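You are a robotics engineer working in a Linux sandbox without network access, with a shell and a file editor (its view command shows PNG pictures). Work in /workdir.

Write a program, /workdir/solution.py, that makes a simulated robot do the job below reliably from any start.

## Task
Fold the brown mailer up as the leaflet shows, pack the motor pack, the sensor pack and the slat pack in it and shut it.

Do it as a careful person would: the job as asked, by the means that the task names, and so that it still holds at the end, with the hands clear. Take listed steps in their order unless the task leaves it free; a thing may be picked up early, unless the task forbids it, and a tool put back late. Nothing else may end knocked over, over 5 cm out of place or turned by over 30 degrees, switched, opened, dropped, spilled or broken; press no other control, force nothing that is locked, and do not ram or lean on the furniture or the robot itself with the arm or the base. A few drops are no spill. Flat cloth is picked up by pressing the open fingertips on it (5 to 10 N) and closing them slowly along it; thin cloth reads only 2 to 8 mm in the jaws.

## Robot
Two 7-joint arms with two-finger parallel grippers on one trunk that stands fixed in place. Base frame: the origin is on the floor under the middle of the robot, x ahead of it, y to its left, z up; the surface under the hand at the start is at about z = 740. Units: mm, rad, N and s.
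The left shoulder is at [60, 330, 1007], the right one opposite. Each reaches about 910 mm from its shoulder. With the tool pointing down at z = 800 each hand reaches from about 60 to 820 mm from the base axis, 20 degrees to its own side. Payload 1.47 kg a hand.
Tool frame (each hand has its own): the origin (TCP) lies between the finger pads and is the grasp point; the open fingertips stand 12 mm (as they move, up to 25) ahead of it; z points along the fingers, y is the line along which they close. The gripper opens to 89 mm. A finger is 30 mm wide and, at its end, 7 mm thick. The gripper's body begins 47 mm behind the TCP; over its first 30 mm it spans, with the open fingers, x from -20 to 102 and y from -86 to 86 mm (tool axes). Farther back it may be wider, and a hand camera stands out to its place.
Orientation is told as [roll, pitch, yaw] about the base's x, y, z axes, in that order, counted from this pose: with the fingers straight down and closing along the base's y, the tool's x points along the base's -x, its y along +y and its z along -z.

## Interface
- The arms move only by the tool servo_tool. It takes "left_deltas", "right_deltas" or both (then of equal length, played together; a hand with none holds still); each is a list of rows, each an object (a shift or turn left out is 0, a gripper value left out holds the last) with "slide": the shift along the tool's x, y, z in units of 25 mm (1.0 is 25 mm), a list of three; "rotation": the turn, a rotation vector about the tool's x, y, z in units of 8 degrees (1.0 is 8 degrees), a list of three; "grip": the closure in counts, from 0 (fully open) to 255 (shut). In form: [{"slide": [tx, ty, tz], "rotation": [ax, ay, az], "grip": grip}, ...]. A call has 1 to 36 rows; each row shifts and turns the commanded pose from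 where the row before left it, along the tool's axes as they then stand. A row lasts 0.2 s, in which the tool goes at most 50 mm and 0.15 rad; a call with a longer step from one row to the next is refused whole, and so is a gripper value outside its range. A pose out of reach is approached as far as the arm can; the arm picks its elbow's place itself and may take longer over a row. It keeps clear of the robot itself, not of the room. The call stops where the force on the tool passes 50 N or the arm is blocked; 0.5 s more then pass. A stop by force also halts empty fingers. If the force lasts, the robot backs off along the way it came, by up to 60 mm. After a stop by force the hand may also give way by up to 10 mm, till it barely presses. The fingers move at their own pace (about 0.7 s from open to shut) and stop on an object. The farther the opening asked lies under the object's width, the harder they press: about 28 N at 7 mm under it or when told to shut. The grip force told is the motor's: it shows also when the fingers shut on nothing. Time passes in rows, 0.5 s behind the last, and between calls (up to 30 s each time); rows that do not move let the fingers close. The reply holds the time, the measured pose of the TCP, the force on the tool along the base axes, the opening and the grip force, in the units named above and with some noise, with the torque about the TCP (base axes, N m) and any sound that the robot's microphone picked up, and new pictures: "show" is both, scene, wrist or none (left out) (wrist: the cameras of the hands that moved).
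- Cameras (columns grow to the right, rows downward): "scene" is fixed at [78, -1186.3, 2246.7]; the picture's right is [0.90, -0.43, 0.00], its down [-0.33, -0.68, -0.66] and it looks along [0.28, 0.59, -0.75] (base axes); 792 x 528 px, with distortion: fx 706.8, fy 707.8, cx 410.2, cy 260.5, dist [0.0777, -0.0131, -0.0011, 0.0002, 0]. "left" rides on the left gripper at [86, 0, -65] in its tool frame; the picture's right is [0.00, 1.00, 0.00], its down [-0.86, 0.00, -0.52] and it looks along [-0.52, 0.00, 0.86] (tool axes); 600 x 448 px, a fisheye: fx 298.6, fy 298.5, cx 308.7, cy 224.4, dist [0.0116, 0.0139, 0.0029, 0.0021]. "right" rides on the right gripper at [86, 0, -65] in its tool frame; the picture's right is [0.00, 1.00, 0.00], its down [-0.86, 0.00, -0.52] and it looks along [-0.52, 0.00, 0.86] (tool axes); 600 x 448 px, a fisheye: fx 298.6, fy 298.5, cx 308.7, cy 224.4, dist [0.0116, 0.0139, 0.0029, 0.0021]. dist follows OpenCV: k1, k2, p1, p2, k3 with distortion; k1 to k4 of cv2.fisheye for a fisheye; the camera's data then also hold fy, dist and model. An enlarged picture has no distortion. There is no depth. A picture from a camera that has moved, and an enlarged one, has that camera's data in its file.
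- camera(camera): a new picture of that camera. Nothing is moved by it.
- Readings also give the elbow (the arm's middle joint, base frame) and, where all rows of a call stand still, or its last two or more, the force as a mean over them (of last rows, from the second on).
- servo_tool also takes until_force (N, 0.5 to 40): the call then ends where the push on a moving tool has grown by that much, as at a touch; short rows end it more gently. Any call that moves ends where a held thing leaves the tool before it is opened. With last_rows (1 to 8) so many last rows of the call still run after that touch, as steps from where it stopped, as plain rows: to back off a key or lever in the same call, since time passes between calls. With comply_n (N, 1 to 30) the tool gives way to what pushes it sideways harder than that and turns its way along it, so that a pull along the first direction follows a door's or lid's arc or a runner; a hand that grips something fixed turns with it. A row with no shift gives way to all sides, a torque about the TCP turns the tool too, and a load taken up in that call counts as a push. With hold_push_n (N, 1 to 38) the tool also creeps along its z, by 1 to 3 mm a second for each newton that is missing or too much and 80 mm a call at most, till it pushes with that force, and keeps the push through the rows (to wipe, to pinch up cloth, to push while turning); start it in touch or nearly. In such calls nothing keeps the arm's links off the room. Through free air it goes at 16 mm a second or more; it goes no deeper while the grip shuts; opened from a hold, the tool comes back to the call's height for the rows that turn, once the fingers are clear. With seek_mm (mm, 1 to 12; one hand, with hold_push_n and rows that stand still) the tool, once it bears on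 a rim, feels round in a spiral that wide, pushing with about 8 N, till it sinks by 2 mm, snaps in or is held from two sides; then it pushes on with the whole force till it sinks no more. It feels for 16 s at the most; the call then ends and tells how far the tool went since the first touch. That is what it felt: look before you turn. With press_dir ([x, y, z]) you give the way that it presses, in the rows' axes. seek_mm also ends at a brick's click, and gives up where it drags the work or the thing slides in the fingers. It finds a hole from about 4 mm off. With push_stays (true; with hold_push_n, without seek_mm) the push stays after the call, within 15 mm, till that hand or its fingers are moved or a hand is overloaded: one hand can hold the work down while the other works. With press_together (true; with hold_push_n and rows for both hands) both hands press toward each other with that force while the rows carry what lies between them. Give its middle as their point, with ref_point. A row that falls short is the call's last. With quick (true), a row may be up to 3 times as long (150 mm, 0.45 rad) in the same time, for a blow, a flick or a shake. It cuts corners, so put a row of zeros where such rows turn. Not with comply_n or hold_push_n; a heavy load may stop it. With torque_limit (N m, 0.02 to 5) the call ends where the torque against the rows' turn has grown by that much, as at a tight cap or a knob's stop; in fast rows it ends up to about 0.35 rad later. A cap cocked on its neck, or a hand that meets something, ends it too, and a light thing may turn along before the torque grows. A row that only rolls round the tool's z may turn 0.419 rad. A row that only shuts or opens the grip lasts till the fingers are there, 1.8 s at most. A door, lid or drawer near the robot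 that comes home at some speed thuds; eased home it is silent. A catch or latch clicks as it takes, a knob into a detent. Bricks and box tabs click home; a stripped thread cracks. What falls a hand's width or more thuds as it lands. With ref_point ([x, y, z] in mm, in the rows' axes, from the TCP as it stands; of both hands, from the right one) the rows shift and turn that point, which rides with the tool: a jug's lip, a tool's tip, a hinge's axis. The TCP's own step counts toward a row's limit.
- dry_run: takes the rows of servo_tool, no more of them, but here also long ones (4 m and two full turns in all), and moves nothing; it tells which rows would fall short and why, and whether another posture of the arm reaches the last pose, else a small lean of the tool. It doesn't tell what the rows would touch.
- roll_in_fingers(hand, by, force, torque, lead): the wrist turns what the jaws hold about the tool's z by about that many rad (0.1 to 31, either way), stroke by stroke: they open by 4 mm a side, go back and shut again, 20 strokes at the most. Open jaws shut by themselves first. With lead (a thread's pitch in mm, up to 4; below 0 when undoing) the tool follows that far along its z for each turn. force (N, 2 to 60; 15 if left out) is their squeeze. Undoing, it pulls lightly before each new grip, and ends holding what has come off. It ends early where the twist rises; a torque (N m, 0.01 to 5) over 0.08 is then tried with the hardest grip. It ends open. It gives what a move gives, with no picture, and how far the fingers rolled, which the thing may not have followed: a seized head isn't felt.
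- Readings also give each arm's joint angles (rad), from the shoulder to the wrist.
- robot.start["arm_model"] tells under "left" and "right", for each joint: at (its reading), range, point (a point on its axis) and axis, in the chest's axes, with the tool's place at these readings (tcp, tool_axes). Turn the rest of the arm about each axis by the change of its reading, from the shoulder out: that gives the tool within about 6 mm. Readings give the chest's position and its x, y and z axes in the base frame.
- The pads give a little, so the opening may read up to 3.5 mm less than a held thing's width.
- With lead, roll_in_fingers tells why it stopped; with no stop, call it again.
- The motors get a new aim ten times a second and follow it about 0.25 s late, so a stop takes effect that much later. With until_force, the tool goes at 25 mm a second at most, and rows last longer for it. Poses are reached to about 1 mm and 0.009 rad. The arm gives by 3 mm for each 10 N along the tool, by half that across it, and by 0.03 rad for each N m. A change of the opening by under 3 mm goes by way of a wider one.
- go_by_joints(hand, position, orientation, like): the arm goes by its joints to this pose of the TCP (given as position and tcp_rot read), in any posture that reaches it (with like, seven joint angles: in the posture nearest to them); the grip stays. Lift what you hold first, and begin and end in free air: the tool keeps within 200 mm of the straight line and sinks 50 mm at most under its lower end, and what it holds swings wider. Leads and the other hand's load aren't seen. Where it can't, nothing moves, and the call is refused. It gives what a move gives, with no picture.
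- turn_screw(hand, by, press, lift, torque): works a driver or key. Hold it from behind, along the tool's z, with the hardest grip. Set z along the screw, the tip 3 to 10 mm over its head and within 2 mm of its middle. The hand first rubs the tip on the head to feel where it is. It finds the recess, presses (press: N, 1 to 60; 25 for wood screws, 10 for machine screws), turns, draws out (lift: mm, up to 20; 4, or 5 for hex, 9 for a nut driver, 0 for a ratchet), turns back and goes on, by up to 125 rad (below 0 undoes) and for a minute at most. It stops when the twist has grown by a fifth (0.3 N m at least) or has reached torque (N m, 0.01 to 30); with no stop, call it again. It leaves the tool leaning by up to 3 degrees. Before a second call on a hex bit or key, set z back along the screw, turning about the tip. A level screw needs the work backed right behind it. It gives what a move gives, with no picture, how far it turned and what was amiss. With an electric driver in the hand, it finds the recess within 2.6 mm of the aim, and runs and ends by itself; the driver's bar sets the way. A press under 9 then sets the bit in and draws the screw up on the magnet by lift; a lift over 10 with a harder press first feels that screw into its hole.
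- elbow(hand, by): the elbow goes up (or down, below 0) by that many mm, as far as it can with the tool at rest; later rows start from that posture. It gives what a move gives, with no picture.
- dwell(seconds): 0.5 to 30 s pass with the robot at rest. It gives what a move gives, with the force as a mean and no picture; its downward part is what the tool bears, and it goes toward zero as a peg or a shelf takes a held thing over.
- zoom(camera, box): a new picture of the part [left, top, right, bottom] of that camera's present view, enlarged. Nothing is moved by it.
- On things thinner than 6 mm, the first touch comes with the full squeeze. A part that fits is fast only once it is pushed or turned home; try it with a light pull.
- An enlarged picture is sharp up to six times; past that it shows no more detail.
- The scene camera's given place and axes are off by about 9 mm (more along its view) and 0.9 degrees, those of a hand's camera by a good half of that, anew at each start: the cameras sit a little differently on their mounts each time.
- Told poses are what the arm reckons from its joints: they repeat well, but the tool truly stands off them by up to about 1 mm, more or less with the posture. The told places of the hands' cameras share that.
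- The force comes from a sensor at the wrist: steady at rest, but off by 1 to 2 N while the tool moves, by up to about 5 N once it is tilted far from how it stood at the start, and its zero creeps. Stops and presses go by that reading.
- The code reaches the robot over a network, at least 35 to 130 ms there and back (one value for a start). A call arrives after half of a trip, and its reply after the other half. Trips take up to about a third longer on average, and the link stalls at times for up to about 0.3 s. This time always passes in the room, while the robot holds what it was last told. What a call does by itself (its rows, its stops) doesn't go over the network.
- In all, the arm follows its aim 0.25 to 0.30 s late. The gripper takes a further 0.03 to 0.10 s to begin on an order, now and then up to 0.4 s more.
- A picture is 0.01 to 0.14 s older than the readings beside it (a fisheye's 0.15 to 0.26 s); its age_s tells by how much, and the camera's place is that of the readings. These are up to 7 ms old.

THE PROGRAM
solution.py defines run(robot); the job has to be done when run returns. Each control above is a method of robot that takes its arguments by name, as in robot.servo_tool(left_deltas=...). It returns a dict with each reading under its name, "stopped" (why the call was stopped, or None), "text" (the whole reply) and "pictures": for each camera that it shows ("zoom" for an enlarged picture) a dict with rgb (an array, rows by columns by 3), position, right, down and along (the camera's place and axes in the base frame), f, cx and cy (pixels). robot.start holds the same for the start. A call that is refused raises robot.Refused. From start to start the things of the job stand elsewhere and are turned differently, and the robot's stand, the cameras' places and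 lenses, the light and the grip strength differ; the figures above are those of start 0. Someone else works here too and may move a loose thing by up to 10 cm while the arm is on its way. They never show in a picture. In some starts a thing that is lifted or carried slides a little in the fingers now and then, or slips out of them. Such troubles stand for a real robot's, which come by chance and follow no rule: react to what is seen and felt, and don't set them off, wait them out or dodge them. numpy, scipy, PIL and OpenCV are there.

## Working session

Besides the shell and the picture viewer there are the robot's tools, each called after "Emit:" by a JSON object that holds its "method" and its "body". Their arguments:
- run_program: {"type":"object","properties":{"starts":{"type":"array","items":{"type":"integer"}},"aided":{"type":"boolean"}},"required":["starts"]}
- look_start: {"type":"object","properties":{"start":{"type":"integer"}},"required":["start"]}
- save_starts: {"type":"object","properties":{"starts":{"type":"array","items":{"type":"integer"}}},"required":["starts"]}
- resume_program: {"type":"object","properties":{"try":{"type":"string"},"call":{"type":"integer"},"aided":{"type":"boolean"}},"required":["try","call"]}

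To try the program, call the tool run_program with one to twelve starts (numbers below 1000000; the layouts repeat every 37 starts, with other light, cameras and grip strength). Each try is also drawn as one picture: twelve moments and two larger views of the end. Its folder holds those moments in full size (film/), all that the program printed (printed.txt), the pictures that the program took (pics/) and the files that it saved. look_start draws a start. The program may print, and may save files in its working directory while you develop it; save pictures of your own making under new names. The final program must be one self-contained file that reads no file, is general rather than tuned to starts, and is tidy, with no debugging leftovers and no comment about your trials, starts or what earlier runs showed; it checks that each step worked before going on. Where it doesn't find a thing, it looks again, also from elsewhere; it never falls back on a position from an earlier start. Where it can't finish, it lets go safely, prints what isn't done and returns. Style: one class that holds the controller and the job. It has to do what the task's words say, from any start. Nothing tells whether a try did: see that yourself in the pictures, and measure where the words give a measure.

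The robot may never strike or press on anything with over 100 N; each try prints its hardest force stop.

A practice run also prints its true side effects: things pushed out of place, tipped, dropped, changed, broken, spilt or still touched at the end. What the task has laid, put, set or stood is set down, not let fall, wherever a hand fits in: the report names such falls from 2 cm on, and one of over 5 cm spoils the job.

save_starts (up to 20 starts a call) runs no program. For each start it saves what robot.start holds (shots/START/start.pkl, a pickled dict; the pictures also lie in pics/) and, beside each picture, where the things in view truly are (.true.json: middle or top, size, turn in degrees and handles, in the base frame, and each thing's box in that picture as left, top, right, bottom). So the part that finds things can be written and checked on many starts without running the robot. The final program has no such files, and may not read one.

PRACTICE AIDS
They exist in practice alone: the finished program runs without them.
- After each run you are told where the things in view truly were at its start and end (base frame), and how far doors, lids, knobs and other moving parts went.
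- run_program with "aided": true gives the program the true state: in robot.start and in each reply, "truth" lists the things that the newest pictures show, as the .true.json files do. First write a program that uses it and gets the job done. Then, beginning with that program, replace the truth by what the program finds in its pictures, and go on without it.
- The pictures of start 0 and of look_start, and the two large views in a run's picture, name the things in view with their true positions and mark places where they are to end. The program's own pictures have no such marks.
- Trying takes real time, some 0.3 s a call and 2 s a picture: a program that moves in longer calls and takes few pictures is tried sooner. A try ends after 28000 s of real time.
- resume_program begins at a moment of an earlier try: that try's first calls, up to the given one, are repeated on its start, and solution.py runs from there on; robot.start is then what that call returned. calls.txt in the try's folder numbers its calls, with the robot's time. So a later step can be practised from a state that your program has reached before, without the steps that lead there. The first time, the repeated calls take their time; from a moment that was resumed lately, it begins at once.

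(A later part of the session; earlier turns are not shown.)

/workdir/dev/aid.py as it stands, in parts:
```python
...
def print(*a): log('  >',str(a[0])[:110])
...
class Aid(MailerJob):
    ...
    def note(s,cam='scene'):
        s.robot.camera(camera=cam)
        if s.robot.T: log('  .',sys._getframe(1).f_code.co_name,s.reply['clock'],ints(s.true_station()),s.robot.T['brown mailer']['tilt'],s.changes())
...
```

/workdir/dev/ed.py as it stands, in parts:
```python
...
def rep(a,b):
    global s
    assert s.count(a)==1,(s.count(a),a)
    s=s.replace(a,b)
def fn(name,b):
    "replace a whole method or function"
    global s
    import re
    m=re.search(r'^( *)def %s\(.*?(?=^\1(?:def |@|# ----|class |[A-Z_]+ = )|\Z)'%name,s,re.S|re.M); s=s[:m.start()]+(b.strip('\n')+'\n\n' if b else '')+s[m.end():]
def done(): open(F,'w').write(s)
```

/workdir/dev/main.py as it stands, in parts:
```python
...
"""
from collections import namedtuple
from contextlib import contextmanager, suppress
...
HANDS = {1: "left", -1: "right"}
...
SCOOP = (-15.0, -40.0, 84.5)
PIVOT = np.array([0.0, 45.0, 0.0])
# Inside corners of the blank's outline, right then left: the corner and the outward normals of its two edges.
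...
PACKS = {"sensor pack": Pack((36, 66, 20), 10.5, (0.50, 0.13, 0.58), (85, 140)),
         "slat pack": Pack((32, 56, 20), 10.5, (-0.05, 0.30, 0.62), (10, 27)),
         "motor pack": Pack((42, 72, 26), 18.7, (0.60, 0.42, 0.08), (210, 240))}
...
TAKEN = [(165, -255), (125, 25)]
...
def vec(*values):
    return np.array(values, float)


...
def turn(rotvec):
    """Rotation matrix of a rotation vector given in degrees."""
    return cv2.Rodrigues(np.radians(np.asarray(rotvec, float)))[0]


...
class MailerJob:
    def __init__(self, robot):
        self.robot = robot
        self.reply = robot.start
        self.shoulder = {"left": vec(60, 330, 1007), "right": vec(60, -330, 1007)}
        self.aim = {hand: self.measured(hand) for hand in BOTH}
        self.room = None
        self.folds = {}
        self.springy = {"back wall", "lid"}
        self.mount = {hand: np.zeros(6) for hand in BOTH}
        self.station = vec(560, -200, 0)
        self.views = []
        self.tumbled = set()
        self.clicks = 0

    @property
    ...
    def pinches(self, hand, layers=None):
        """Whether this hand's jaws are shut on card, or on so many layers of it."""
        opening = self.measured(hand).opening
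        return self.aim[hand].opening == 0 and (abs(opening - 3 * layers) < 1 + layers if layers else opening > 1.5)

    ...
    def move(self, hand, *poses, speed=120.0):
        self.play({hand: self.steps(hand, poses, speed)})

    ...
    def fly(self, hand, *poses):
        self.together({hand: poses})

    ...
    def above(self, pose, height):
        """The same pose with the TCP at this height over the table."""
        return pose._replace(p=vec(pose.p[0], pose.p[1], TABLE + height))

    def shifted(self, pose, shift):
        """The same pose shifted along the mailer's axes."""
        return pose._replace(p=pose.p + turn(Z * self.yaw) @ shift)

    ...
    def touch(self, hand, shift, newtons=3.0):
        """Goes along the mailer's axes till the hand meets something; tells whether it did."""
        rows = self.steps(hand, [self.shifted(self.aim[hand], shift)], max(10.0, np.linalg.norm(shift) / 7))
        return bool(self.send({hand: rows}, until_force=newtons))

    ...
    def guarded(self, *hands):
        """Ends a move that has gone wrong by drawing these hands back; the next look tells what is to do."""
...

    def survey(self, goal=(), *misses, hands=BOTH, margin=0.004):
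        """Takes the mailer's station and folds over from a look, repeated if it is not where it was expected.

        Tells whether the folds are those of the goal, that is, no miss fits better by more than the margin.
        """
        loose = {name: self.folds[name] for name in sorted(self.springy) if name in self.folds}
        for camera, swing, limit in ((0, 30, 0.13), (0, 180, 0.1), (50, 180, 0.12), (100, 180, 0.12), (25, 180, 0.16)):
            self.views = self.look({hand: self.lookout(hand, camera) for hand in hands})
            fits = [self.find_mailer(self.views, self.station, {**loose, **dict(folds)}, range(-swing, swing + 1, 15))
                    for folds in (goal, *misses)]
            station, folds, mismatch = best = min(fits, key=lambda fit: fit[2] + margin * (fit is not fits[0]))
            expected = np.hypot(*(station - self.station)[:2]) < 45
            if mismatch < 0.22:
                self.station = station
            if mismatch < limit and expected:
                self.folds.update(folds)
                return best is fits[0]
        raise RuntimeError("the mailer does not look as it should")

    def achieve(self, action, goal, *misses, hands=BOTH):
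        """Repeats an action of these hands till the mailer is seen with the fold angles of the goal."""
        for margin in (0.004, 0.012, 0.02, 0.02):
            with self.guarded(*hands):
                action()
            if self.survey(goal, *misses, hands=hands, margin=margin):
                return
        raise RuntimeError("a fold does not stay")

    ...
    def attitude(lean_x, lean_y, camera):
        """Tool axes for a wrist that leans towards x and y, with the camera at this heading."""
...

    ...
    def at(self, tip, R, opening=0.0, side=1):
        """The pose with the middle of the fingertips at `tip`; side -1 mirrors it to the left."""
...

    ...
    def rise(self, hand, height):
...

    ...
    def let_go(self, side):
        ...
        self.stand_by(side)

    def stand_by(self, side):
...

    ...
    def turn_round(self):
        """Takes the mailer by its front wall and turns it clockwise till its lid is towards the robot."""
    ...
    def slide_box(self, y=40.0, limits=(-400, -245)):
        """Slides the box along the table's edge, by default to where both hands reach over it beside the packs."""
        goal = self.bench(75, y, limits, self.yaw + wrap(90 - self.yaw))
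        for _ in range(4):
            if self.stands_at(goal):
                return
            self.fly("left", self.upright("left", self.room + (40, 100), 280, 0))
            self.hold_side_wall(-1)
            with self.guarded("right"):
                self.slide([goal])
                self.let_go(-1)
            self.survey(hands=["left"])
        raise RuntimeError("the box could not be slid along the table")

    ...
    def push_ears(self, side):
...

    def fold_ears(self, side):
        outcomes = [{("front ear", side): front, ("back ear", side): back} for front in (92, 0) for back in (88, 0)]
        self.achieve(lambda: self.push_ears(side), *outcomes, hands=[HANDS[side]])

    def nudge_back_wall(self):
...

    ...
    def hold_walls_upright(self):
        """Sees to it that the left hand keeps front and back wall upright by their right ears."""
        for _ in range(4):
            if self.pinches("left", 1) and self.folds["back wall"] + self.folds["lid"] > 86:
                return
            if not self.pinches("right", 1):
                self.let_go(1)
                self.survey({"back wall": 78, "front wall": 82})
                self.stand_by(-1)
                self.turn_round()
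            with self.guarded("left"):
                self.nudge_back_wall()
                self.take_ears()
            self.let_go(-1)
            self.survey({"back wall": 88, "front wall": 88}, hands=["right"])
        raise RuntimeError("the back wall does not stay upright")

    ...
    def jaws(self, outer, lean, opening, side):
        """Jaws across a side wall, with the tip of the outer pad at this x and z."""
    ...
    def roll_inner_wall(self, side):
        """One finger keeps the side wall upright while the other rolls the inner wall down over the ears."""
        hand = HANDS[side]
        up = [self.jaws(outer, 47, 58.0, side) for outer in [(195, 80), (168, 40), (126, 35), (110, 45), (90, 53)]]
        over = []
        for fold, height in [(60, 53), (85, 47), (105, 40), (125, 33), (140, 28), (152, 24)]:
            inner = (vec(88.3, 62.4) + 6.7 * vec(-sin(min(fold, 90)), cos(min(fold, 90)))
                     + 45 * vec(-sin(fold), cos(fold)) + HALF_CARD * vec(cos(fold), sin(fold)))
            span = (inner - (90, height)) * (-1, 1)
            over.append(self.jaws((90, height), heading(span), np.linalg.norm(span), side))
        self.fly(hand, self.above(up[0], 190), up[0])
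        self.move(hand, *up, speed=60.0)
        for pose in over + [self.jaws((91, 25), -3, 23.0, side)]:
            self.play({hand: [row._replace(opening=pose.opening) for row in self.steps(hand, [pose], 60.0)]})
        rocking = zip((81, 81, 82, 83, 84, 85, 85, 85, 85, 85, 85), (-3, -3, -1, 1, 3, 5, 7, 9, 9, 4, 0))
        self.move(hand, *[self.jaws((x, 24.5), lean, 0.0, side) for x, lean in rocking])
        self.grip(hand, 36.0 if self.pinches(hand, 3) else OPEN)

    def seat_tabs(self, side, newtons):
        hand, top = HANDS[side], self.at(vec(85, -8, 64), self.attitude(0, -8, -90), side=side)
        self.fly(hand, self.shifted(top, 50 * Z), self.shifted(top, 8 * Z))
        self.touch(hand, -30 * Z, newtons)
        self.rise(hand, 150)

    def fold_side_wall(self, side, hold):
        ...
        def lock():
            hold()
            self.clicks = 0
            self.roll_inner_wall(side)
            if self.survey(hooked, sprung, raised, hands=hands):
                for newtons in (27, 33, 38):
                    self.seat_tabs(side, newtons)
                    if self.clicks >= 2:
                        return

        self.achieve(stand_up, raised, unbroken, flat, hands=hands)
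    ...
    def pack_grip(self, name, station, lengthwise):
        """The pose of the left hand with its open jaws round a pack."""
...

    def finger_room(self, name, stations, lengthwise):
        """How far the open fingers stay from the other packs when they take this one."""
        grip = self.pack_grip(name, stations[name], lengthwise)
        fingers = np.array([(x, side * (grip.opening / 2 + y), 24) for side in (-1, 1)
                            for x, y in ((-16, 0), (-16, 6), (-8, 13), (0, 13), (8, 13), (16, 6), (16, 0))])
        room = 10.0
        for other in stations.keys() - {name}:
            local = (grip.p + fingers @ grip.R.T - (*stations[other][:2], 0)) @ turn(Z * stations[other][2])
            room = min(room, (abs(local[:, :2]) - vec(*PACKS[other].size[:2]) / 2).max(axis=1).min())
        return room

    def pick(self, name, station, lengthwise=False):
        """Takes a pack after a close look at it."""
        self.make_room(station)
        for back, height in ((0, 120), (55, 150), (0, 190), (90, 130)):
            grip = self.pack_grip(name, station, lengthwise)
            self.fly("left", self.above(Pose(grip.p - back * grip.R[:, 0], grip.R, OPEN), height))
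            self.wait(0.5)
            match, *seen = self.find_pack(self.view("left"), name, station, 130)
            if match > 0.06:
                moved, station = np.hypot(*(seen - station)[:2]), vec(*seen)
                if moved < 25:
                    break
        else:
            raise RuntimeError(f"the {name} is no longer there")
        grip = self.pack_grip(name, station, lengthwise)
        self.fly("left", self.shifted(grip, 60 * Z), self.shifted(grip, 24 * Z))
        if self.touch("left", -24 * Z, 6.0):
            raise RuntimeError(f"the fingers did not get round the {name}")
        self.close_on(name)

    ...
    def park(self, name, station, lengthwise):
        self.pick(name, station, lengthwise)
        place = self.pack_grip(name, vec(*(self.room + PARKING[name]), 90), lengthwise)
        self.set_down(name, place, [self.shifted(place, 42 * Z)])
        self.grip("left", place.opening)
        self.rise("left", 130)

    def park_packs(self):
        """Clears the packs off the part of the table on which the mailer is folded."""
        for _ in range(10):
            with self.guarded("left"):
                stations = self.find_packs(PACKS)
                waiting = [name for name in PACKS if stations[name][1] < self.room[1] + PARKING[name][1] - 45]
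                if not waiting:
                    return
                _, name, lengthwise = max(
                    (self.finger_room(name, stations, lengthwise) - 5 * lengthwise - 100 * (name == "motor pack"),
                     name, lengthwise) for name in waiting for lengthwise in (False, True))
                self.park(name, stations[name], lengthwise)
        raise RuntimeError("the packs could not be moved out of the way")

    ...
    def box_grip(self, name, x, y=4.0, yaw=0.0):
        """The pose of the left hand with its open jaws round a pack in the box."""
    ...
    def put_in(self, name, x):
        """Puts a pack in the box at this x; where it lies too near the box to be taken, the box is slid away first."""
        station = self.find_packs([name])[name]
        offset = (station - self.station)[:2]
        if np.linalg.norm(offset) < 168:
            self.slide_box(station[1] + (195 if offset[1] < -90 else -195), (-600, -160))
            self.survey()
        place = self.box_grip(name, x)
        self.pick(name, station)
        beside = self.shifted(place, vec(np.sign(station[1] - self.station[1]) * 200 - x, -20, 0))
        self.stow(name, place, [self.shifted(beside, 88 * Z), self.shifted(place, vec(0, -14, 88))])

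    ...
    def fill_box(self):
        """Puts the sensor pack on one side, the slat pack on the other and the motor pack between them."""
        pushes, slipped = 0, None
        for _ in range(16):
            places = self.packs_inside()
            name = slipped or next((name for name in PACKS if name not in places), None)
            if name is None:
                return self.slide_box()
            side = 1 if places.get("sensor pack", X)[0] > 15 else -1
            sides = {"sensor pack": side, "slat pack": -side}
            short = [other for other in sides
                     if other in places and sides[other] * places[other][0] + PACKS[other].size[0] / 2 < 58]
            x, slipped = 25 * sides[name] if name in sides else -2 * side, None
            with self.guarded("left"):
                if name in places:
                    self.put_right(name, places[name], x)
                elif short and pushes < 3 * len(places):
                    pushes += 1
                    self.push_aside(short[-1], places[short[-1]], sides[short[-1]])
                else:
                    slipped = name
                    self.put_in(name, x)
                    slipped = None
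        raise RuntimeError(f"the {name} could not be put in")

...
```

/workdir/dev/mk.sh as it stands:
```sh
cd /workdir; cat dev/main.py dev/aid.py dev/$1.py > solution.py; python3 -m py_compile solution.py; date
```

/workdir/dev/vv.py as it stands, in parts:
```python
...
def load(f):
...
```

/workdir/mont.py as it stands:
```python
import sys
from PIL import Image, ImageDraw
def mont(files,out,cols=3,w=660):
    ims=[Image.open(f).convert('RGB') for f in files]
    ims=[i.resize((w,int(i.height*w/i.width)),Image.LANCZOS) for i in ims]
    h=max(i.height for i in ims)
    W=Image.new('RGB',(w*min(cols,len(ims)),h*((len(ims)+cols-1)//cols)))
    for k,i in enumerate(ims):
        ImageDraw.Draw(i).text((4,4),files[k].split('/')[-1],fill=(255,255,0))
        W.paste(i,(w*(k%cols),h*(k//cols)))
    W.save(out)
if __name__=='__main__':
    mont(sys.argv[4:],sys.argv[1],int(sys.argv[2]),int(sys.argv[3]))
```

```bash
cd /workdir; cut -c1-200 runs/067_start432/calls.txt | sed -n 15,70p; ls runs/067_start432/pics | head -60
```

```text
15 36.4 s servo_tool
16 37.4 s dwell
17 37.5 s camera
18 39.0 s servo_tool
19 40.1 s dwell
20 40.1 s camera
21 44.2 s servo_tool
22 45.2 s dwell
23 45.3 s camera
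24 46.5 s servo_tool
25 49.5 s servo_tool
26 50.7 s servo_tool
27 52.5 s servo_tool
28 54.5 s servo_tool
29 55.6 s dwell
30 55.6 s camera
31 60.3 s servo_tool
32 61.4 s dwell
33 61.4 s camera
34 62.6 s servo_tool
35 64.8 s servo_tool
36 66.7 s servo_tool
37 69.5 s servo_tool
38 70.5 s dwell
39 70.6 s camera
40 75.2 s servo_tool
41 76.3 s dwell
42 76.3 s camera
43 77.6 s servo_tool
44 79.8 s servo_tool
45 81.6 s servo_tool
46 84.4 s servo_tool
47 85.5 s dwell
48 85.5 s camera
49 90.2 s servo_tool
50 91.3 s dwell
51 91.3 s camera
52 92.6 s servo_tool
53 94.5 s servo_tool
54 96.3 s servo_tool
55 99.1 s servo_tool
56 100.2 s dwell
57 100.2 s camera
58 104.8 s servo_tool
59 105.8 s dwell
60 105.9 s camera
61 107.9 s servo_tool
62 110.2 s servo_tool
63 112.9 s servo_tool
64 115.7 s servo_tool
65 116.7 s dwell
66 116.8 s camera
67 121.7 s servo_tool
68 122.7 s dwell
69 122.8 s camera
70 124.0 s servo_tool
000_left.json
000_left.png
000_right.json
000_right.png
000_scene.json
000_scene.png
008_left.json
008_left.png
009_right.json
009_right.png
013_left.json
013_left.png
014_right.json
014_right.png
018_left.json
018_left.png
019_right.json
019_right.png
022_left.json
022_left.png
026_left.json
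026_left.png
030_left.json
030_left.png
039_left.json
039_left.png
043_left.json
043_left.png
050_left.json
050_left.png
054_left.json
054_left.png
061_left.json
061_left.png
065_left.json
065_left.png
072_left.json
072_left.png
076_left.json
076_left.png
083_left.json
083_left.png
087_left.json
087_left.png
094_left.json
094_left.png
098_left.json
098_left.png
105_left.json
105_left.png
108_left.json
108_left.png
115_left.json
115_left.png
119_left.json
119_left.png
126_left.json
126_left.png
129_left.json
129_left.png
```

View /workdir/runs/067_start432/film.png

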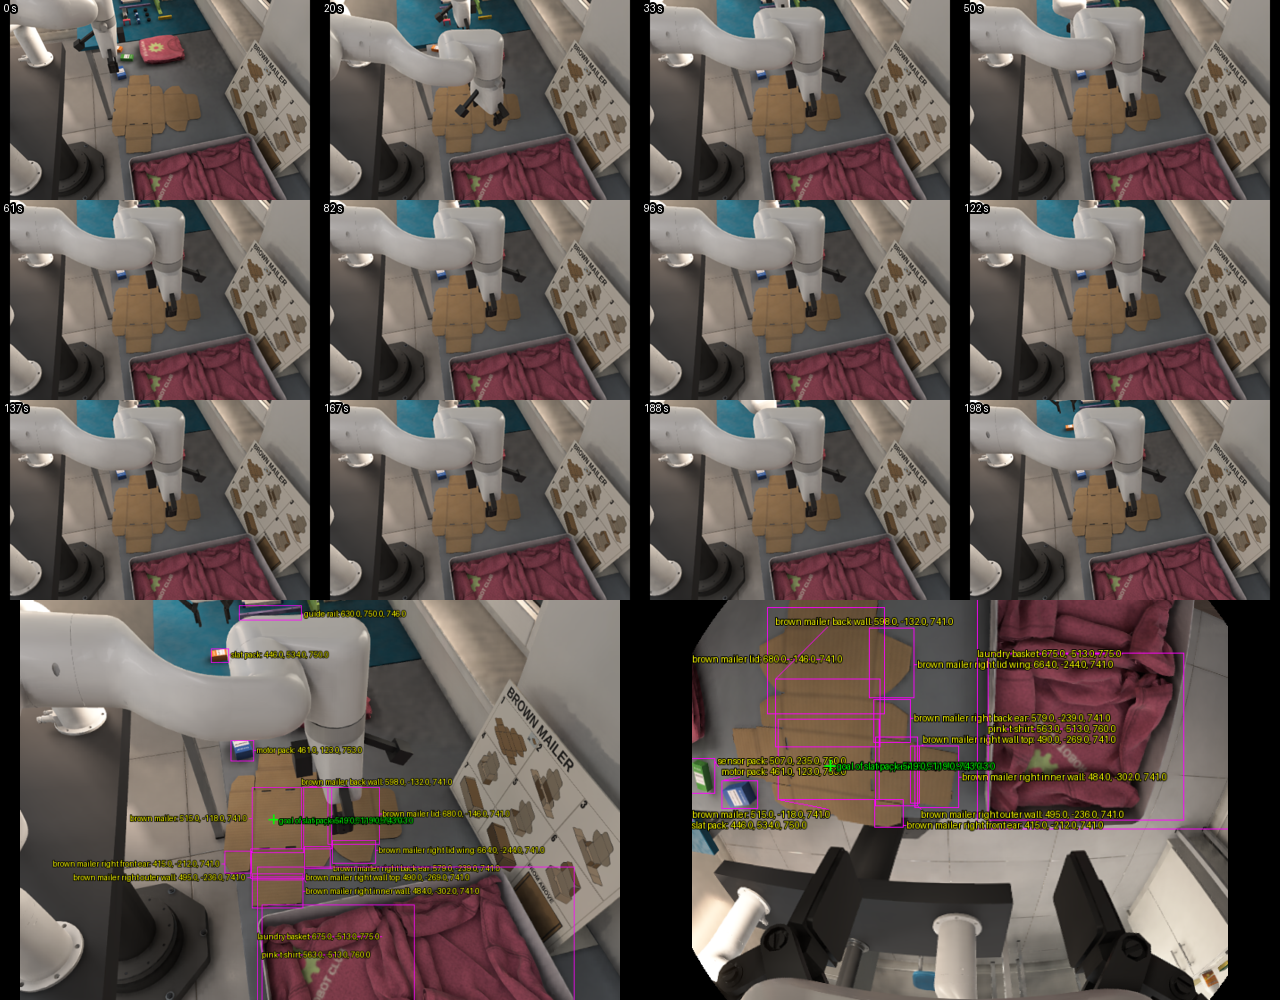

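```bash
cd /workdir; cat dev/mont.py 2>/dev/null | head -20; ls dev; P=runs/067_start432/pics; python3 dev/mont.py pics/a.png 3 480 $P/030_left.png $P/043_left.png $P/054_left.png $P/076_left.png $P/119_left.png $P/129_left.png
```

```text
aid.py
c1.py
c2.py
cam.py
check.py
crop.py
e1.py
e2.py
e3.py
ed.py
end.sh
ins.py
last.sh
lib.py
main.py
main_v1.py
main_v2.py
main_v3.py
main_v4.py
main_v5.py
mk.sh
mock.py
odd.py
off.py
ov.py
patch_template.py
reg.py
rs.py
s1.py
s2.py
s3.py
s4.py
s5.py
s6.py
t1.py
t2.py
t3.py
vv.py
x1.py
x2.py
python3.13: can't open file '/workdir/dev/mont.py': [Errno 2] No such file or directory
```

View /workdir/pics/a.png

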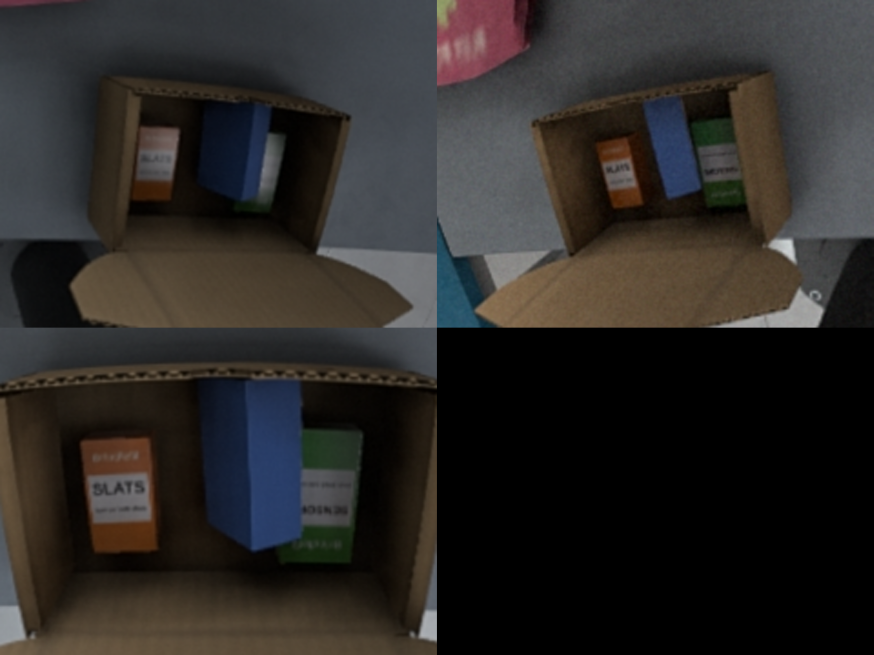

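```bash
cd /workdir; P=runs/067_start432/pics; python3 mont.py pics/a.png 3 480 $P/030_left.png $P/043_left.png $P/054_left.png $P/076_left.png $P/119_left.png $P/129_left.png; python3 - <<E
import json
for n in '030 043 054 065 076 087 098 108 119 129'.split():
    d=json.load(open('runs/067_start432/pics/%s_left.json'%n)); print(n,[round(x) for x in d['position']],[round(x,2) for x in d['along']])
E
```

```text
030 [553, 273, 908] [-0.59, 0.31, -0.74]
043 [586, 363, 907] [-0.32, -0.59, -0.74]
054 [586, 363, 907] [-0.32, -0.58, -0.75]
065 [584, 362, 906] [-0.31, -0.6, -0.74]
076 [585, 364, 908] [-0.31, -0.59, -0.74]
087 [584, 363, 906] [-0.31, -0.59, -0.74]
098 [585, 362, 906] [-0.32, -0.6, -0.74]
108 [586, 363, 906] [-0.31, -0.59, -0.74]
119 [584, 362, 907] [-0.32, -0.59, -0.74]
129 [586, 363, 906] [-0.32, -0.59, -0.74]
```

View /workdir/pics/a.png

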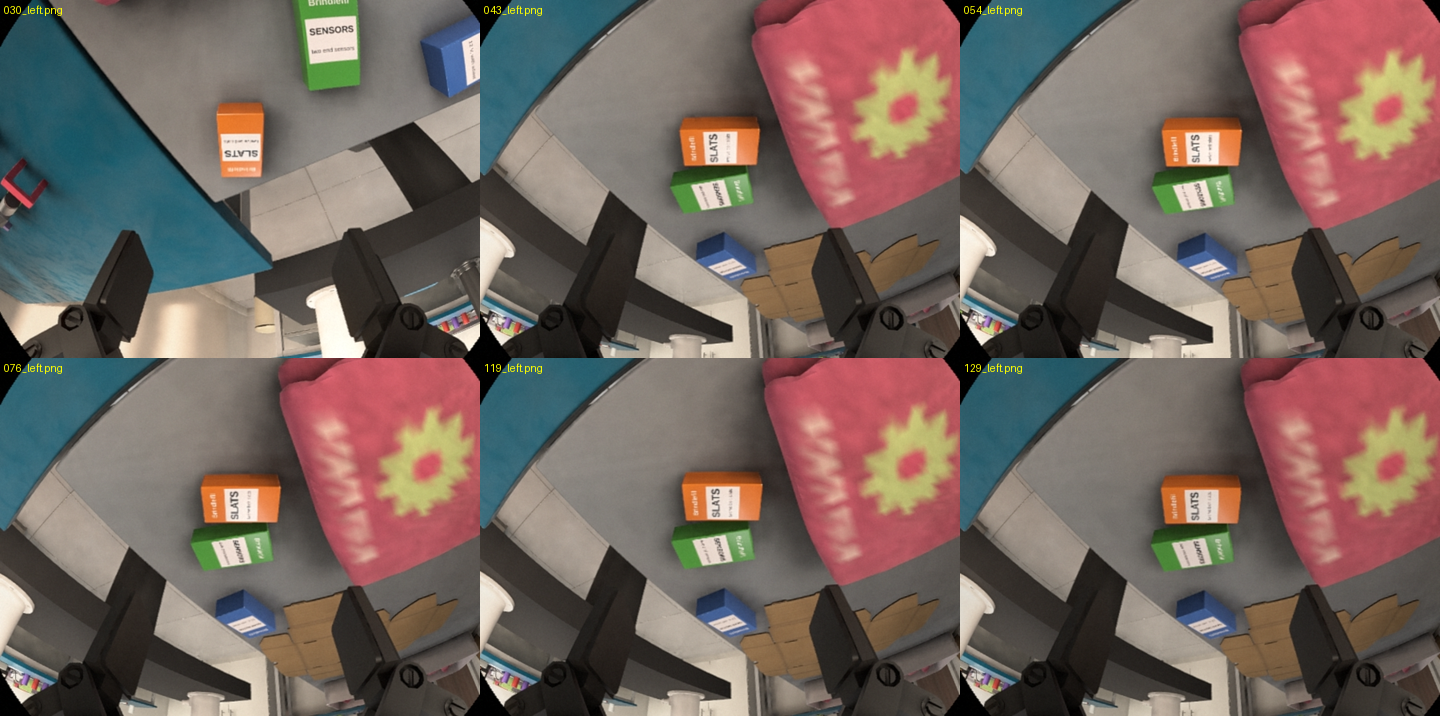

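```bash
cd /workdir; cut -c1-200 runs/067_start438/log.txt | head -40; echo; cut -c1-200 runs/067_start420/log.txt | head -60
```

```text
look_round() #18 room 458,290
park_packs() #47 room 458,290
lay_blank #51  m2 544,-112,-92    
raise_wal #67  m2,16 545,-111,-92    
bw #80  m3,7,38 546,-112,-93    
fw #96  m4,9,11,8 555,-113,-96    | l:7
turn_roun #107  m2 538,-116,90   bw=76 fw=87 | bw:73
rfe #122  m4,4,4,4,4,4,4,4 538,-159,90 tilt3 e -2,-2,0 bw=69 fw=85 rbe=40 | bw:64 l:3 rfe:92 rbe:88
  take_ears l #126 e 9,-15,72 F 1,1,0 q [0.6 0.1 0.7] left hand out of reach, approached as far as the arm can: row 19 (row 19: the arm is stretched; short by 12.0 mm and 0.087 rad)
  > Drawing back: a move ended early (out of reach).
  back_off l #127 e -1,36,-80 F 0,0,0 q [0.6 0.1 0.7] left hand out of reach, approached as far as the arm can: row 1 (row 1: the arm is stretched; short by 13.0 mm and 0.0 rad)
hold_wall #135  m3 537,-158,91   fw=81 
hold_wall #143  m3 537,-158,91    
turn_roun #153  m3 536,-117,91   bw=78 fw=88 | bw:73 l:6
  > Drawing back: the left hand did not get hold of the card.
  back_off l #159 e 2,11,-20 F 0,0,0 q [0.5 0.1 0.6] left hand out of reach, approached as far as the arm can: row 5 (row 5: the arm is stretched; short by 9.0 mm and 0.0 rad)
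hold_wall #167  m3 536,-117,90   fw=81 
hold_wall #175  m3 536,-117,91    
turn_roun #185  m3 538,-116,90   fw=88 | bw:74 l:5
  > Drawing back: the left hand did not get hold of the card.
  back_off l #191 e 0,14,-28 F 1,0,0 q [0.5 0.2 0.6] left hand out of reach, approached as far as the arm can: row 5 (row 5: the arm is stretched; short by 16.0 mm and 0.0 rad)
hold_wall #199  m3 537,-115,90   fw=81 | l:4
hold_wall #207  m3 537,-115,90    
turn_roun #217  m3 538,-116,90   fw=88 | bw:74 l:6
  > Drawing back: the left hand did not get hold of the card.
  back_off l #223 e 0,15,-26 F 1,0,0 q [0.5 0.3 0.6] left hand out of reach, approached as far as the arm can: row 5 (row 5: the arm is stretched; short by 16.0 mm and 0.0 rad)
hold_wall #231  m4 538,-115,90   fw=81 | l:5
FAIL turn_ears_in() 475.4 RuntimeError('the back wall does not stay upright') ['turn_ears_in:964', 'hold_walls_upright:959']
  . go 475.4 538,-115,90 0 

look_round() #17 room 412,336
  > Drawing back: the jaws did not close on the sensor pack.
park_packs() #69 room 412,336
lay_blank #73  m3 548,-173,-137    
lay_blank #82  m3 498,-126,-92    
lay_blank #90  m3 497,-125,-92    
raise_wal #107  m3,17 499,-124,-92    
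bw #120  m4,11,37 500,-125,-92    
fw #136  m5,10,12,8 506,-128,-94    
turn_roun #147  m3 492,-68,91   bw=74 fw=88 
rfe #159  m3,6,3,6 492,-68,91   rbe=85 rfe=93 
hold_wall #173  m4 492,-66,91   bw=88 rbe=90 rfe=90 
lfe #185  m4,5,4,5 492,-66,91   lbe=92 lfe=92 
low #198  m4,5,23 491,-67,91    
  roll_inner_wall r #206 lost row 1 (right hand): 3.3 32.7
lock #214  m4,8,8 492,-66,91   liw=109 lwt=70 | lwt:80 liw:100
low #227  m4,8,8 492,-66,91    | lwt:91 liw:89
fold_side #236  m4 491,-66,91   liw=106 low=90 lwt=74 rbe=86 | bw:90 l:-2
row #249  m4,5,22 491,-66,91   bw=87 fw=87 | bw:90 l:-3
lock #264  m4,7,8 491,-66,91   riw=99 rwt=80 | bw:90 l:-3
    616.9 heard: click, click
row #271  m4,8,8 492,-66,91   riw=90 rwt=89 | bw:90 l:-3
slide_box #279  m4 487,38,90   liw=103 | bw:90 l:-3
packs_ins #283  m4 487,38,90   row=90 | l:-3
   in  match 0,0,0 |353,37,10,0 |443,35,10,0 |248,-4,13,0
packs_ins #305  m4 487,38,90   lwt=77 rbe=89 | l:-3
   in -25 match 26,1,0 |-24,5,13,0 |443,35,10,0 |248,-4,13,0
packs_ins #318  m4 487,38,90    | l:-3
   in -44 match 24,1,0 |-43,5,13,0 |443,37,10,0 |248,-3,13,0
packs_ins #340  m4 487,38,90    | l:-3
   in -44,25 match 25,45,-1 |-43,5,13,0 |27,3,13,0 |248,-3,13,0
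packs_ins #353  m4 487,38,90    | l:-3
   in -44,46 match 25,40,0 |-43,5,13,0 |48,3,13,0 |248,-4,13,0
packs_ins #376  m4 487,38,90    | l:-3
   in -44,46,2 match 33,44,37 |-43,5,13,0 |48,3,13,0 |3,7,16,0
rlw #396  m5,5,10 487,39,91   rlw=93 
llw #412  m5,6,10 487,40,91   liw=100 llw=95 
tf #423  m7,9 490,40,91   bw=91 tf=46 
l #433  m8,32 502,40,92   l=28 
l #444  m7,14,20 504,40,92   l=91 tf=88 | l:83 tf:96
shut_lid #453  m7,13,20 506,39,92    | l:83 tf:96
  lid seen 94
END 989.0 fw=84 lfe=89
```

```bash
cd /workdir
for d in runs/060_* runs/067_*; do echo -n "${d#runs/} "; grep -E "^lock|^low|^row|heard" $d/log.txt | grep -v "m[0-9]*,[0-9]*,2[0-9]" | sed -E 's/\|.*//; s/ m[0-9,]+ [-0-9,]+//; s/#[0-9]+//; s/[0-9.]+ heard: //; s/ e [-0-9,]+//; s/(fw|bw|[lr][fb]e|l)=[-0-9]+//g' | tr -s ' \n' ' '; echo; done
```

```text
060_start374  click, click lock liw=99 lwt=80 low liw=89 lwt=91 click, click lock riw=99 rwt=80 row riw=86 rwt=93 
060_start375  click, click lock liw=99 lwt=80 low liw=86 lwt=93 click, click lock riw=99 row=90 rwt=80 row riw=89 rwt=90 
060_start382  click, click lock liw=99 lwt=80 low liw=90 lwt=89 click, click lock riw=99 row=90 rwt=80 row riw=87 rwt=92 
060_start390  click, click lock liw=99 lwt=80 low liw=89 lwt=90 lock riw=100 rwt=80 click, click row riw=90 rwt=89 
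060_start398  click, click lock liw=99 lwt=80 low liw=88 lwt=92 click, click lock riw=99 rwt=80 row riw=86 rwt=93 
060_start399 lock liw=99 lwt=80 click, click low liw=86 lwt=93 click, click lock riw=99 row=90 rwt=80 row riw=86 rwt=93 
060_start400 lock liw=99 lwt=80 click, click low liw=89 lwt=90 click, click lock riw=99 row=90 rwt=80 row riw=86 rwt=93 
060_start402  click, click lock liw=99 lwt=80 low liw=89 lwt=91 click, click lock riw=99 row=90 rwt=80 row riw=86 rwt=93 
060_start403  click, click lock liw=99 lwt=80 low liw=89 lwt=90 lock riw=99 rwt=80 click, click row riw=87 rwt=93 
060_start404 lock liw=99 lwt=80 click, click low liw=88 lwt=91 click, click lock riw=99 rwt=80 row riw=88 rwt=92 
060_start405  click, click lock liw=99 lwt=80 low liw=86 lwt=93 lock riw=99 rwt=80 click, click row riw=87 rwt=92 
060_start406 lock liw=99 lwt=80 low liw=86 lwt=93 click, click lock riw=99 row=90 rwt=80 row riw=86 rwt=93 
067_start408  click, click lock liw=99 lwt=80 low liw=86 lwt=93 click, click lock riw=99 row=90 rwt=80 row riw=86 rwt=93 
067_start410 lock liw=99 lwt=80 click, click low liw=87 lwt=92 click, click lock riw=99 row=90 rwt=80 row riw=86 rwt=93 
067_start413  click, click lock liw=99 lwt=80 low liw=92 lwt=87 click, click lock riw=99 rwt=80 row riw=88 rwt=92 
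067_start414 lock liw=99 lwt=80 click, click low liw=91 lwt=88 lock riw=99 row=90 rwt=80 click, click row riw=86 rwt=93 
067_start416 lock liw=99 lwt=80 click, click low liw=86 lwt=93 lock riw=99 rwt=80 row riw=86 
067_start420 lock liw=109 lwt=70 low lock riw=99 rwt=80 click, click row riw=90 rwt=89 
067_start422  click, click lock liw=99 lwt=80 low liw=86 lwt=93 lock riw=99 rwt=80 click, click row riw=88 rwt=91 
067_start429 lock liw=99 lwt=80 click, click low liw=86 lwt=93 click, click lock riw=99 row=90 rwt=80 row riw=86 rwt=93 
067_start431  click, click lock liw=99 lwt=80 low liw=87 lwt=92 click, click lock riw=99 rwt=80 row riw=86 rwt=93 
067_start432 
067_start438 
067_start439  click, click lock liw=99 lwt=80 low liw=88 lwt=91 lock riw=99 rwt=80 click, click row riw=92 rwt=88 
```

```bash
cd /workdir/dev; cp main.py main_v6.py; cat ed.py rs.py; python3 - <<'E'
from ed import *
rep("from collections import namedtuple","from collections import Counter, namedtuple")
rep("        self.tumbled = set()\n","        self.tumbled = set()\n        self.blocked = Counter()\n")
fn("finger_room",'''    def finger_room(self, name, stations, lengthwise):
        """How far the open fingers stay from other things when they take this pack; a grip that was blocked counts less."""
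        grip = self.pack_grip(name, stations[name], lengthwise)
        corners = [(x, side * (grip.opening / 2 + y), 24) for side in (-1, 1)
                   for x, y in ((-16, 0), (-16, 6), (-8, 13), (0, 13), (8, 13), (16, 6), (16, 0))]
        fingers = grip.p + corners @ grip.R.T
        gaps = [self.room + corner - fingers[:, :2] for corner in TAKEN]
        for other in stations.keys() - {name}:
            local = (fingers - stations[other]) @ turn(Z * stations[other][2])
            gaps.append(abs(local[:, :2]) - vec(*PACKS[other].size[:2]) / 2)
        return np.max(gaps, axis=2).min(initial=10) - 5 * lengthwise - 8 * self.blocked[name, lengthwise]
''')
rep('''        if self.touch("left", -24 * Z, 6.0):
''','''        if self.touch("left", -24 * Z, 6.0):
            self.blocked[name, lengthwise] += 1
''')
rep('''        self.pick(name, station, lengthwise)
        place = self.pack_grip''','''        self.pick(name, station, lengthwise)
        self.blocked.clear()
        place = self.pack_grip''')
rep('''        for _ in range(10):
            with self.guarded("left"):
                stations''','''        for _ in range(16):
            with self.guarded("left"):
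                stations''')
rep('''                _, name, lengthwise = max(
                    (self.finger_room(name, stations, lengthwise) - 5 * lengthwise - 100 * (name == "motor pack"),
                     name, lengthwise) for name in waiting for lengthwise in (False, True))
''','''                _, name, lengthwise = max(
                    (self.finger_room(name, stations, lengthwise) - 30 * (name == "motor pack"), name, lengthwise)
                    for name in waiting for lengthwise in (False, True))
''')
rep('''        place = self.box_grip(name, x)
        self.pick(name, station)
''','''        if self.blocked[name, False] > self.blocked[name, True]:
            return self.park(name, station, lengthwise=True)
        place = self.box_grip(name, x)
        self.pick(name, station)
''')
fn("fold_ears",'''    def take_anew(self):
        """Lets go of the mailer, looks at it and takes it back to its place by its front wall."""
        for side in HANDS:
            self.let_go(side)
        self.survey({"back wall": 78, "front wall": 82})
        self.stand_by(-1)
        self.turn_round()

    def fold_ears(self, side):
        """Pushes the ears of one side in; that is done again if they do not stay or the mailer has given way."""
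        outcomes = [{("front ear", side): front, ("back ear", side): back} for front in (92, 0) for back in (88, 0)]
        for margin in MARGINS:
            if side < 0:
                self.hold_walls_upright()
            before = self.station
            with self.guarded(HANDS[side]):
                self.push_ears(side)
                if self.survey(*outcomes, hands=[HANDS[side]], margin=margin) and np.linalg.norm(self.station - before) < 9:
                    return
            self.take_anew()
        raise RuntimeError("the ears could not be turned in")
''')
rep("        for margin in (0.004, 0.012, 0.02, 0.02):","        for margin in MARGINS:")
rep("margin=0.004):","margin=MARGINS[0]):")
rep("PIVOT = np.array","# By how much a missed fold must fit a view better than the wanted one, from the first attempt at it to the last.\nMARGINS = (0.004, 0.012, 0.02, 0.02)\nPIVOT = np.array")
rep('''            if not self.pinches("right", 1):
                self.let_go(1)
                self.survey({"back wall": 78, "front wall": 82})
                self.stand_by(-1)
                self.turn_round()
            with self.guarded("left"):
                self.nudge_back_wall()
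''','''            if not self.pinches("right", 1):
                self.take_anew()
            with self.guarded("left"):
                if attempt and not self.pinches("left"):
                    self.push_ears(1)
                self.nudge_back_wall()
''')
done()
E
```

```text
import atexit
F='/workdir/dev/main.py'; s=open(F).read()
def rep(a,b):
    global s
    assert s.count(a)==1,(s.count(a),a)
    s=s.replace(a,b)
def fn(name,b):
    "replace a whole method or function"
    global s
    import re
    m=re.search(r'^( *)def %s\(.*?(?=^\1(?:def |@|# ----|class |[A-Z_]+ = )|\Z)'%name,s,re.S|re.M); s=s[:m.start()]+(b.strip('\n')+'\n\n' if b else '')+s[m.end():]
def done(): open(F,'w').write(s)
"""rs.py (run call 'code;code;...')... [extra python file] -> solution.py resuming after those calls; 'name+' = that task and the rest"""
import sys,pickle,os,glob,numpy as np
A=sys.argv[1:]; extra=open(A.pop()).read() if len(A)%3 else 'class A(Aid): pass\n'
D=[(pickle.load(open(glob.glob(f'/workdir/runs/{run}/v{int(call):03d}_*.pkl')[0],'rb'))['state'],code) for run,call,code in zip(A[::3],A[1::3],A[2::3])]
open('/workdir/dev/t2.py','w').write(extra+f'''
def run(robot):
    j=A(robot); d,code=min(pickle.loads({pickle.dumps(D)!r}),key=lambda d:sum(np.linalg.norm(d[0]['aim'][h][0]-j.aim[h].p) for h in BOTH))
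    j.robot.n=d.pop('n'); j.__dict__.update(d); j.aim={{h:Pose(*p) for h,p in j.aim.items()}}
    C=code.split(';'); N=[f.__name__ for _,f in j.tasks()]
    if C[-1][-1]=='+': C=C[:-1]+[n+'()' for n in N[N.index(C[-1][:-1]):]]
    j.go(*C)
''')
os.system('sh /workdir/dev/mk.sh t2')
```

```bash
cd /workdir/dev; python3 - <<'E'
from ed import *
rep('''        for _ in range(4):
            if self.pinches("left", 1) and''','''        for attempt in range(5):
            if self.pinches("left", 1) and''')
rep('if attempt and not self.pinches("left"):','if attempt > 1:')
rep('''        rocking = zip((81''','''        self.pinch_side_wall(side)

    def pinch_side_wall(self, side):
        """Shuts the jaws on the doubled side wall and rocks it, which brings the tabs over their slots."""
        hand = HANDS[side]
        rocking = zip((81''')
fn("seat_tabs",'''    def seat_tabs(self, side):
        """Presses on the side wall's top; till both tabs have been heard to click, the wall is pinched and pressed again."""
        hand, top = HANDS[side], self.at(vec(85, -8, 64), self.attitude(0, -8, -90), side=side)
        for attempt, newtons in enumerate((27, 33, 38)):
            if attempt:
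                across = self.jaws((103, 25), -3, 40.0, side)
                self.fly(hand, self.above(across, 130), across)
                self.move(hand, self.jaws((91, 25), -3, 23.0, side), speed=20.0)
                self.pinch_side_wall(side)
                self.rise(hand, 130)
            self.fly(hand, self.shifted(top, 50 * Z), self.shifted(top, 8 * Z))
            self.touch(hand, -30 * Z, newtons)
            self.rise(hand, 150)
            if self.clicks >= 2:
                return
''')
rep('''                for newtons in (27, 33, 38):
                    self.seat_tabs(side, newtons)
                    if self.clicks >= 2:
                        return
''','''                self.seat_tabs(side)
''')
done()
E
cd ..; ls runs/067_start420/*.pkl runs/067_start438/*.pkl runs/067_start432/*.pkl | head -40; sed -n 200,228p runs/067_start420/calls.txt
```

```text
runs/067_start420/v017_end.pkl
runs/067_start420/v069_end.pkl
runs/067_start420/v073_lay_blank.pkl
runs/067_start420/v082_lay_blank.pkl
runs/067_start420/v090_lay_blank.pkl
runs/067_start420/v107_raise_walls.pkl
runs/067_start420/v120_bw.pkl
runs/067_start420/v136_end.pkl
runs/067_start420/v136_fw.pkl
runs/067_start420/v147_turn_round.pkl
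runs/067_start420/v159_rfe.pkl
runs/067_start420/v173_hold_walls_upright.pkl
runs/067_start420/v185_end.pkl
runs/067_start420/v185_lfe.pkl
runs/067_start420/v198_low.pkl
runs/067_start420/v214_lock.pkl
runs/067_start420/v227_low.pkl
runs/067_start420/v236_fold_side_walls.pkl
runs/067_start420/v249_row.pkl
runs/067_start420/v264_lock.pkl
runs/067_start420/v271_end.pkl
runs/067_start420/v271_row.pkl
runs/067_start420/v279_end.pkl
runs/067_start420/v279_slide_box.pkl
runs/067_start420/v283_packs_inside.pkl
runs/067_start420/v287_inside.pkl
runs/067_start420/v305_packs_inside.pkl
runs/067_start420/v309_inside.pkl
runs/067_start420/v318_packs_inside.pkl
runs/067_start420/v322_inside.pkl
runs/067_start420/v340_packs_inside.pkl
runs/067_start420/v344_inside.pkl
runs/067_start420/v353_packs_inside.pkl
runs/067_start420/v357_inside.pkl
runs/067_start420/v376_packs_inside.pkl
runs/067_start420/v380_end.pkl
runs/067_start420/v380_inside.pkl
runs/067_start420/v396_rlw.pkl
runs/067_start420/v412_llw.pkl
runs/067_start420/v423_end.pkl
200 495.9 s servo_tool
201 496.9 s servo_tool
202 498.2 s servo_tool
203 499.8 s servo_tool
204 501.1 s servo_tool
205 502.5 s servo_tool
206 503.6 s servo_tool
207 504.4 s servo_tool
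208 505.8 s servo_tool
209 508.6 s servo_tool
210 510.3 s servo_tool
211 512.6 s servo_tool
212 513.7 s dwell
213 513.8 s camera
214 514.9 s camera
215 517.6 s servo_tool
216 520.4 s servo_tool
217 522.2 s servo_tool
218 523.3 s servo_tool
219 526.6 s servo_tool
220 527.6 s servo_tool
221 528.8 s servo_tool
222 532.3 s servo_tool
223 533.3 s servo_tool
224 535.2 s servo_tool
225 536.4 s dwell
226 536.5 s camera
227 537.4 s camera
228 539.6 s servo_tool
```

```bash
cd /workdir; cat > dev/x1.py <<'E'
class A(Aid):
    loud=9
    def pinch_side_wall(s,side):
        super().pinch_side_wall(side); s.note()
    def wait(s,t):
        super().wait(t)
        if t==4: s.note()
E
python3 dev/rs.py 067_start432 17 'park_packs()' 067_start438 107 'fold_ears(1);fold_ears(-1)' 067_start420 214 'seat_tabs(-1);note()' dev/x1.py
```

```text
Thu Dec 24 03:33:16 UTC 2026
```

Emit:
{"method": "resume_program", "body": {"try": "067_start432", "call": 17, "aided": true}}

```text
start 432: the program ran to its end; ended at 131 s after 52 calls; force stops 0; side effects: none; picture: runs/068_start432/film.png
truly, at the start (base frame, mm): brown mailer middle [515.0, -118.0, 741.0], turned -99.0 degrees; motor pack middle [461.0, 123.0, 753.0], turned -174.0 degrees; brown mailer inside top [519.0, -119.0, 743.0], turned -99.0 degrees; sensor pack middle [507.0, 235.0, 750.0], turned -107.0 degrees; slat pack middle [463.0, 322.0, 750.0], turned 62.0 degrees; brown mailer front wall middle [432.0, -104.0, 741.0], turned to 0.0 degrees (shut 90.0, open 0.0); brown mailer right front ear middle [415.0, -212.0, 741.0], turned to -0.0 degrees (shut 90.0, open 0.0); brown mailer left front ear middle [451.0, 3.0, 741.0], turned to -0.0 degrees (shut 90.0, open 0.0); brown mailer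 right outer wall middle [495.0, -236.0, 741.0], turned to -0.0 degrees (shut 90.0, open 0.0); brown mailer left outer wall middle [535.0, -1.0, 741.0], turned to -0.0 degrees (shut 90.0, open 0.0); brown mailer back wall middle [598.0, -132.0, 741.0], turned to -0.0 degrees (shut 90.0, open 0.0); brown mailer right wall top middle [490.0, -269.0, 741.0], turned to 0.0 degrees (shut 90.0, open 0.0); brown mailer left wall top middle [540.0, 33.0, 741.0], turned to 0.0 degrees (shut 90.0, open 0.0); brown mailer right back ear middle [579.0, -239.0, 741.0], turned to 0.0 degrees (shut 90.0, open 0.0); brown mailer left back ear middle [615.0, -25.0, 741.0], turned to 0.0 degrees (shut 90.0, open 0.0); brown mailer right inner wall middle [484.0, -302.0, 741.0], turned to 0.0 degrees (shut 90.0, open 0.0)
truly, at the end (base frame, mm): brown mailer middle [515.0, -118.0, 741.0], turned -99.0 degrees; motor pack middle [486.0, 338.0, 753.0], turned -90.0 degrees; brown mailer inside top [519.0, -119.0, 743.0], turned -99.0 degrees; sensor pack middle [446.0, 443.0, 750.0], turned -90.0 degrees; slat pack middle [444.0, 533.0, 750.0], turned 90.0 degrees; folded pink t-shirt middle [700.0, 247.0, 771.0], turned -89.0 degrees; brown mailer right back ear middle [579.0, -239.0, 741.0], turned to 0.0 degrees (shut 90.0, open 0.0); brown mailer right inner wall middle [484.0, -302.0, 741.0], turned to 0.0 degrees (shut 90.0, open 0.0); brown mailer right lid wing middle [664.0, -244.0, 741.0], turned to 0.0 degrees (shut 90.0, open 0.0); folded pink t-shirt middle [708.0, 252.0, 750.0], turned -91.0 degrees; brown mailer right wall top middle [490.0, -269.0, 741.0], turned to 0.0 degrees (shut 90.0, open 0.0); pink t-shirt middle [563.0, -513.0, 760.0], its own corners (two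 of the hem, then the upper outer ends) [[656.0, -585.0, 796.0], [661.0, -530.0, 749.0], [649.0, -431.0, 781.0], [490.0, -635.0, 780.0]], the middle of its top edge [445.0, -398.0, 773.0], 32% lying open; brown mailer right outer wall middle [495.0, -236.0, 741.0], turned to -0.0 degrees (shut 90.0, open 0.0); brown mailer left inner wall middle [546.0, 65.0, 741.0], turned to 0.0 degrees (shut 90.0, open 0.0); laundry basket middle [675.0, -513.0, 775.0], turned -90.0 degrees; brown mailer left wall top middle [540.0, 33.0, 741.0], turned to 0.0 degrees (shut 90.0, open 0.0)
truly, parts that move: brown mailer front wall turns from 90 (shut) to 0 (open) degrees: 0 at the start, 0 to 0 on the way, 0 at the end; brown mailer right front ear turns from 90 (shut) to 0 (open) degrees: -0 at the start, -0 to -0 on the way, -0 at the end; brown mailer left front ear turns from 90 (shut) to 0 (open) degrees: -0 at the start, -0 to -0 on the way, -0 at the end; brown mailer right outer wall turns from 90 (shut) to 0 (open) degrees: -0 at the start, -0 to -0 on the way, -0 at the end; brown mailer left outer wall turns from 90 (shut) to 0 (open) degrees: -0 at the start, -0 to -0 on the way, -0 at the end; brown mailer back wall turns from 90 (shut) to 0 (open) degrees: -0 at the start, -0 to -0 on the way, -0 at the end; brown mailer right wall top turns from 90 (shut) to 0 (open) degrees: 0 at the start, 0 to 0 on the way, 0 at the end; brown mailer left wall top turns from 90 (shut) to 0 (open) degrees: 0 at the start, 0 to 0 on the way, 0 at the end
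```

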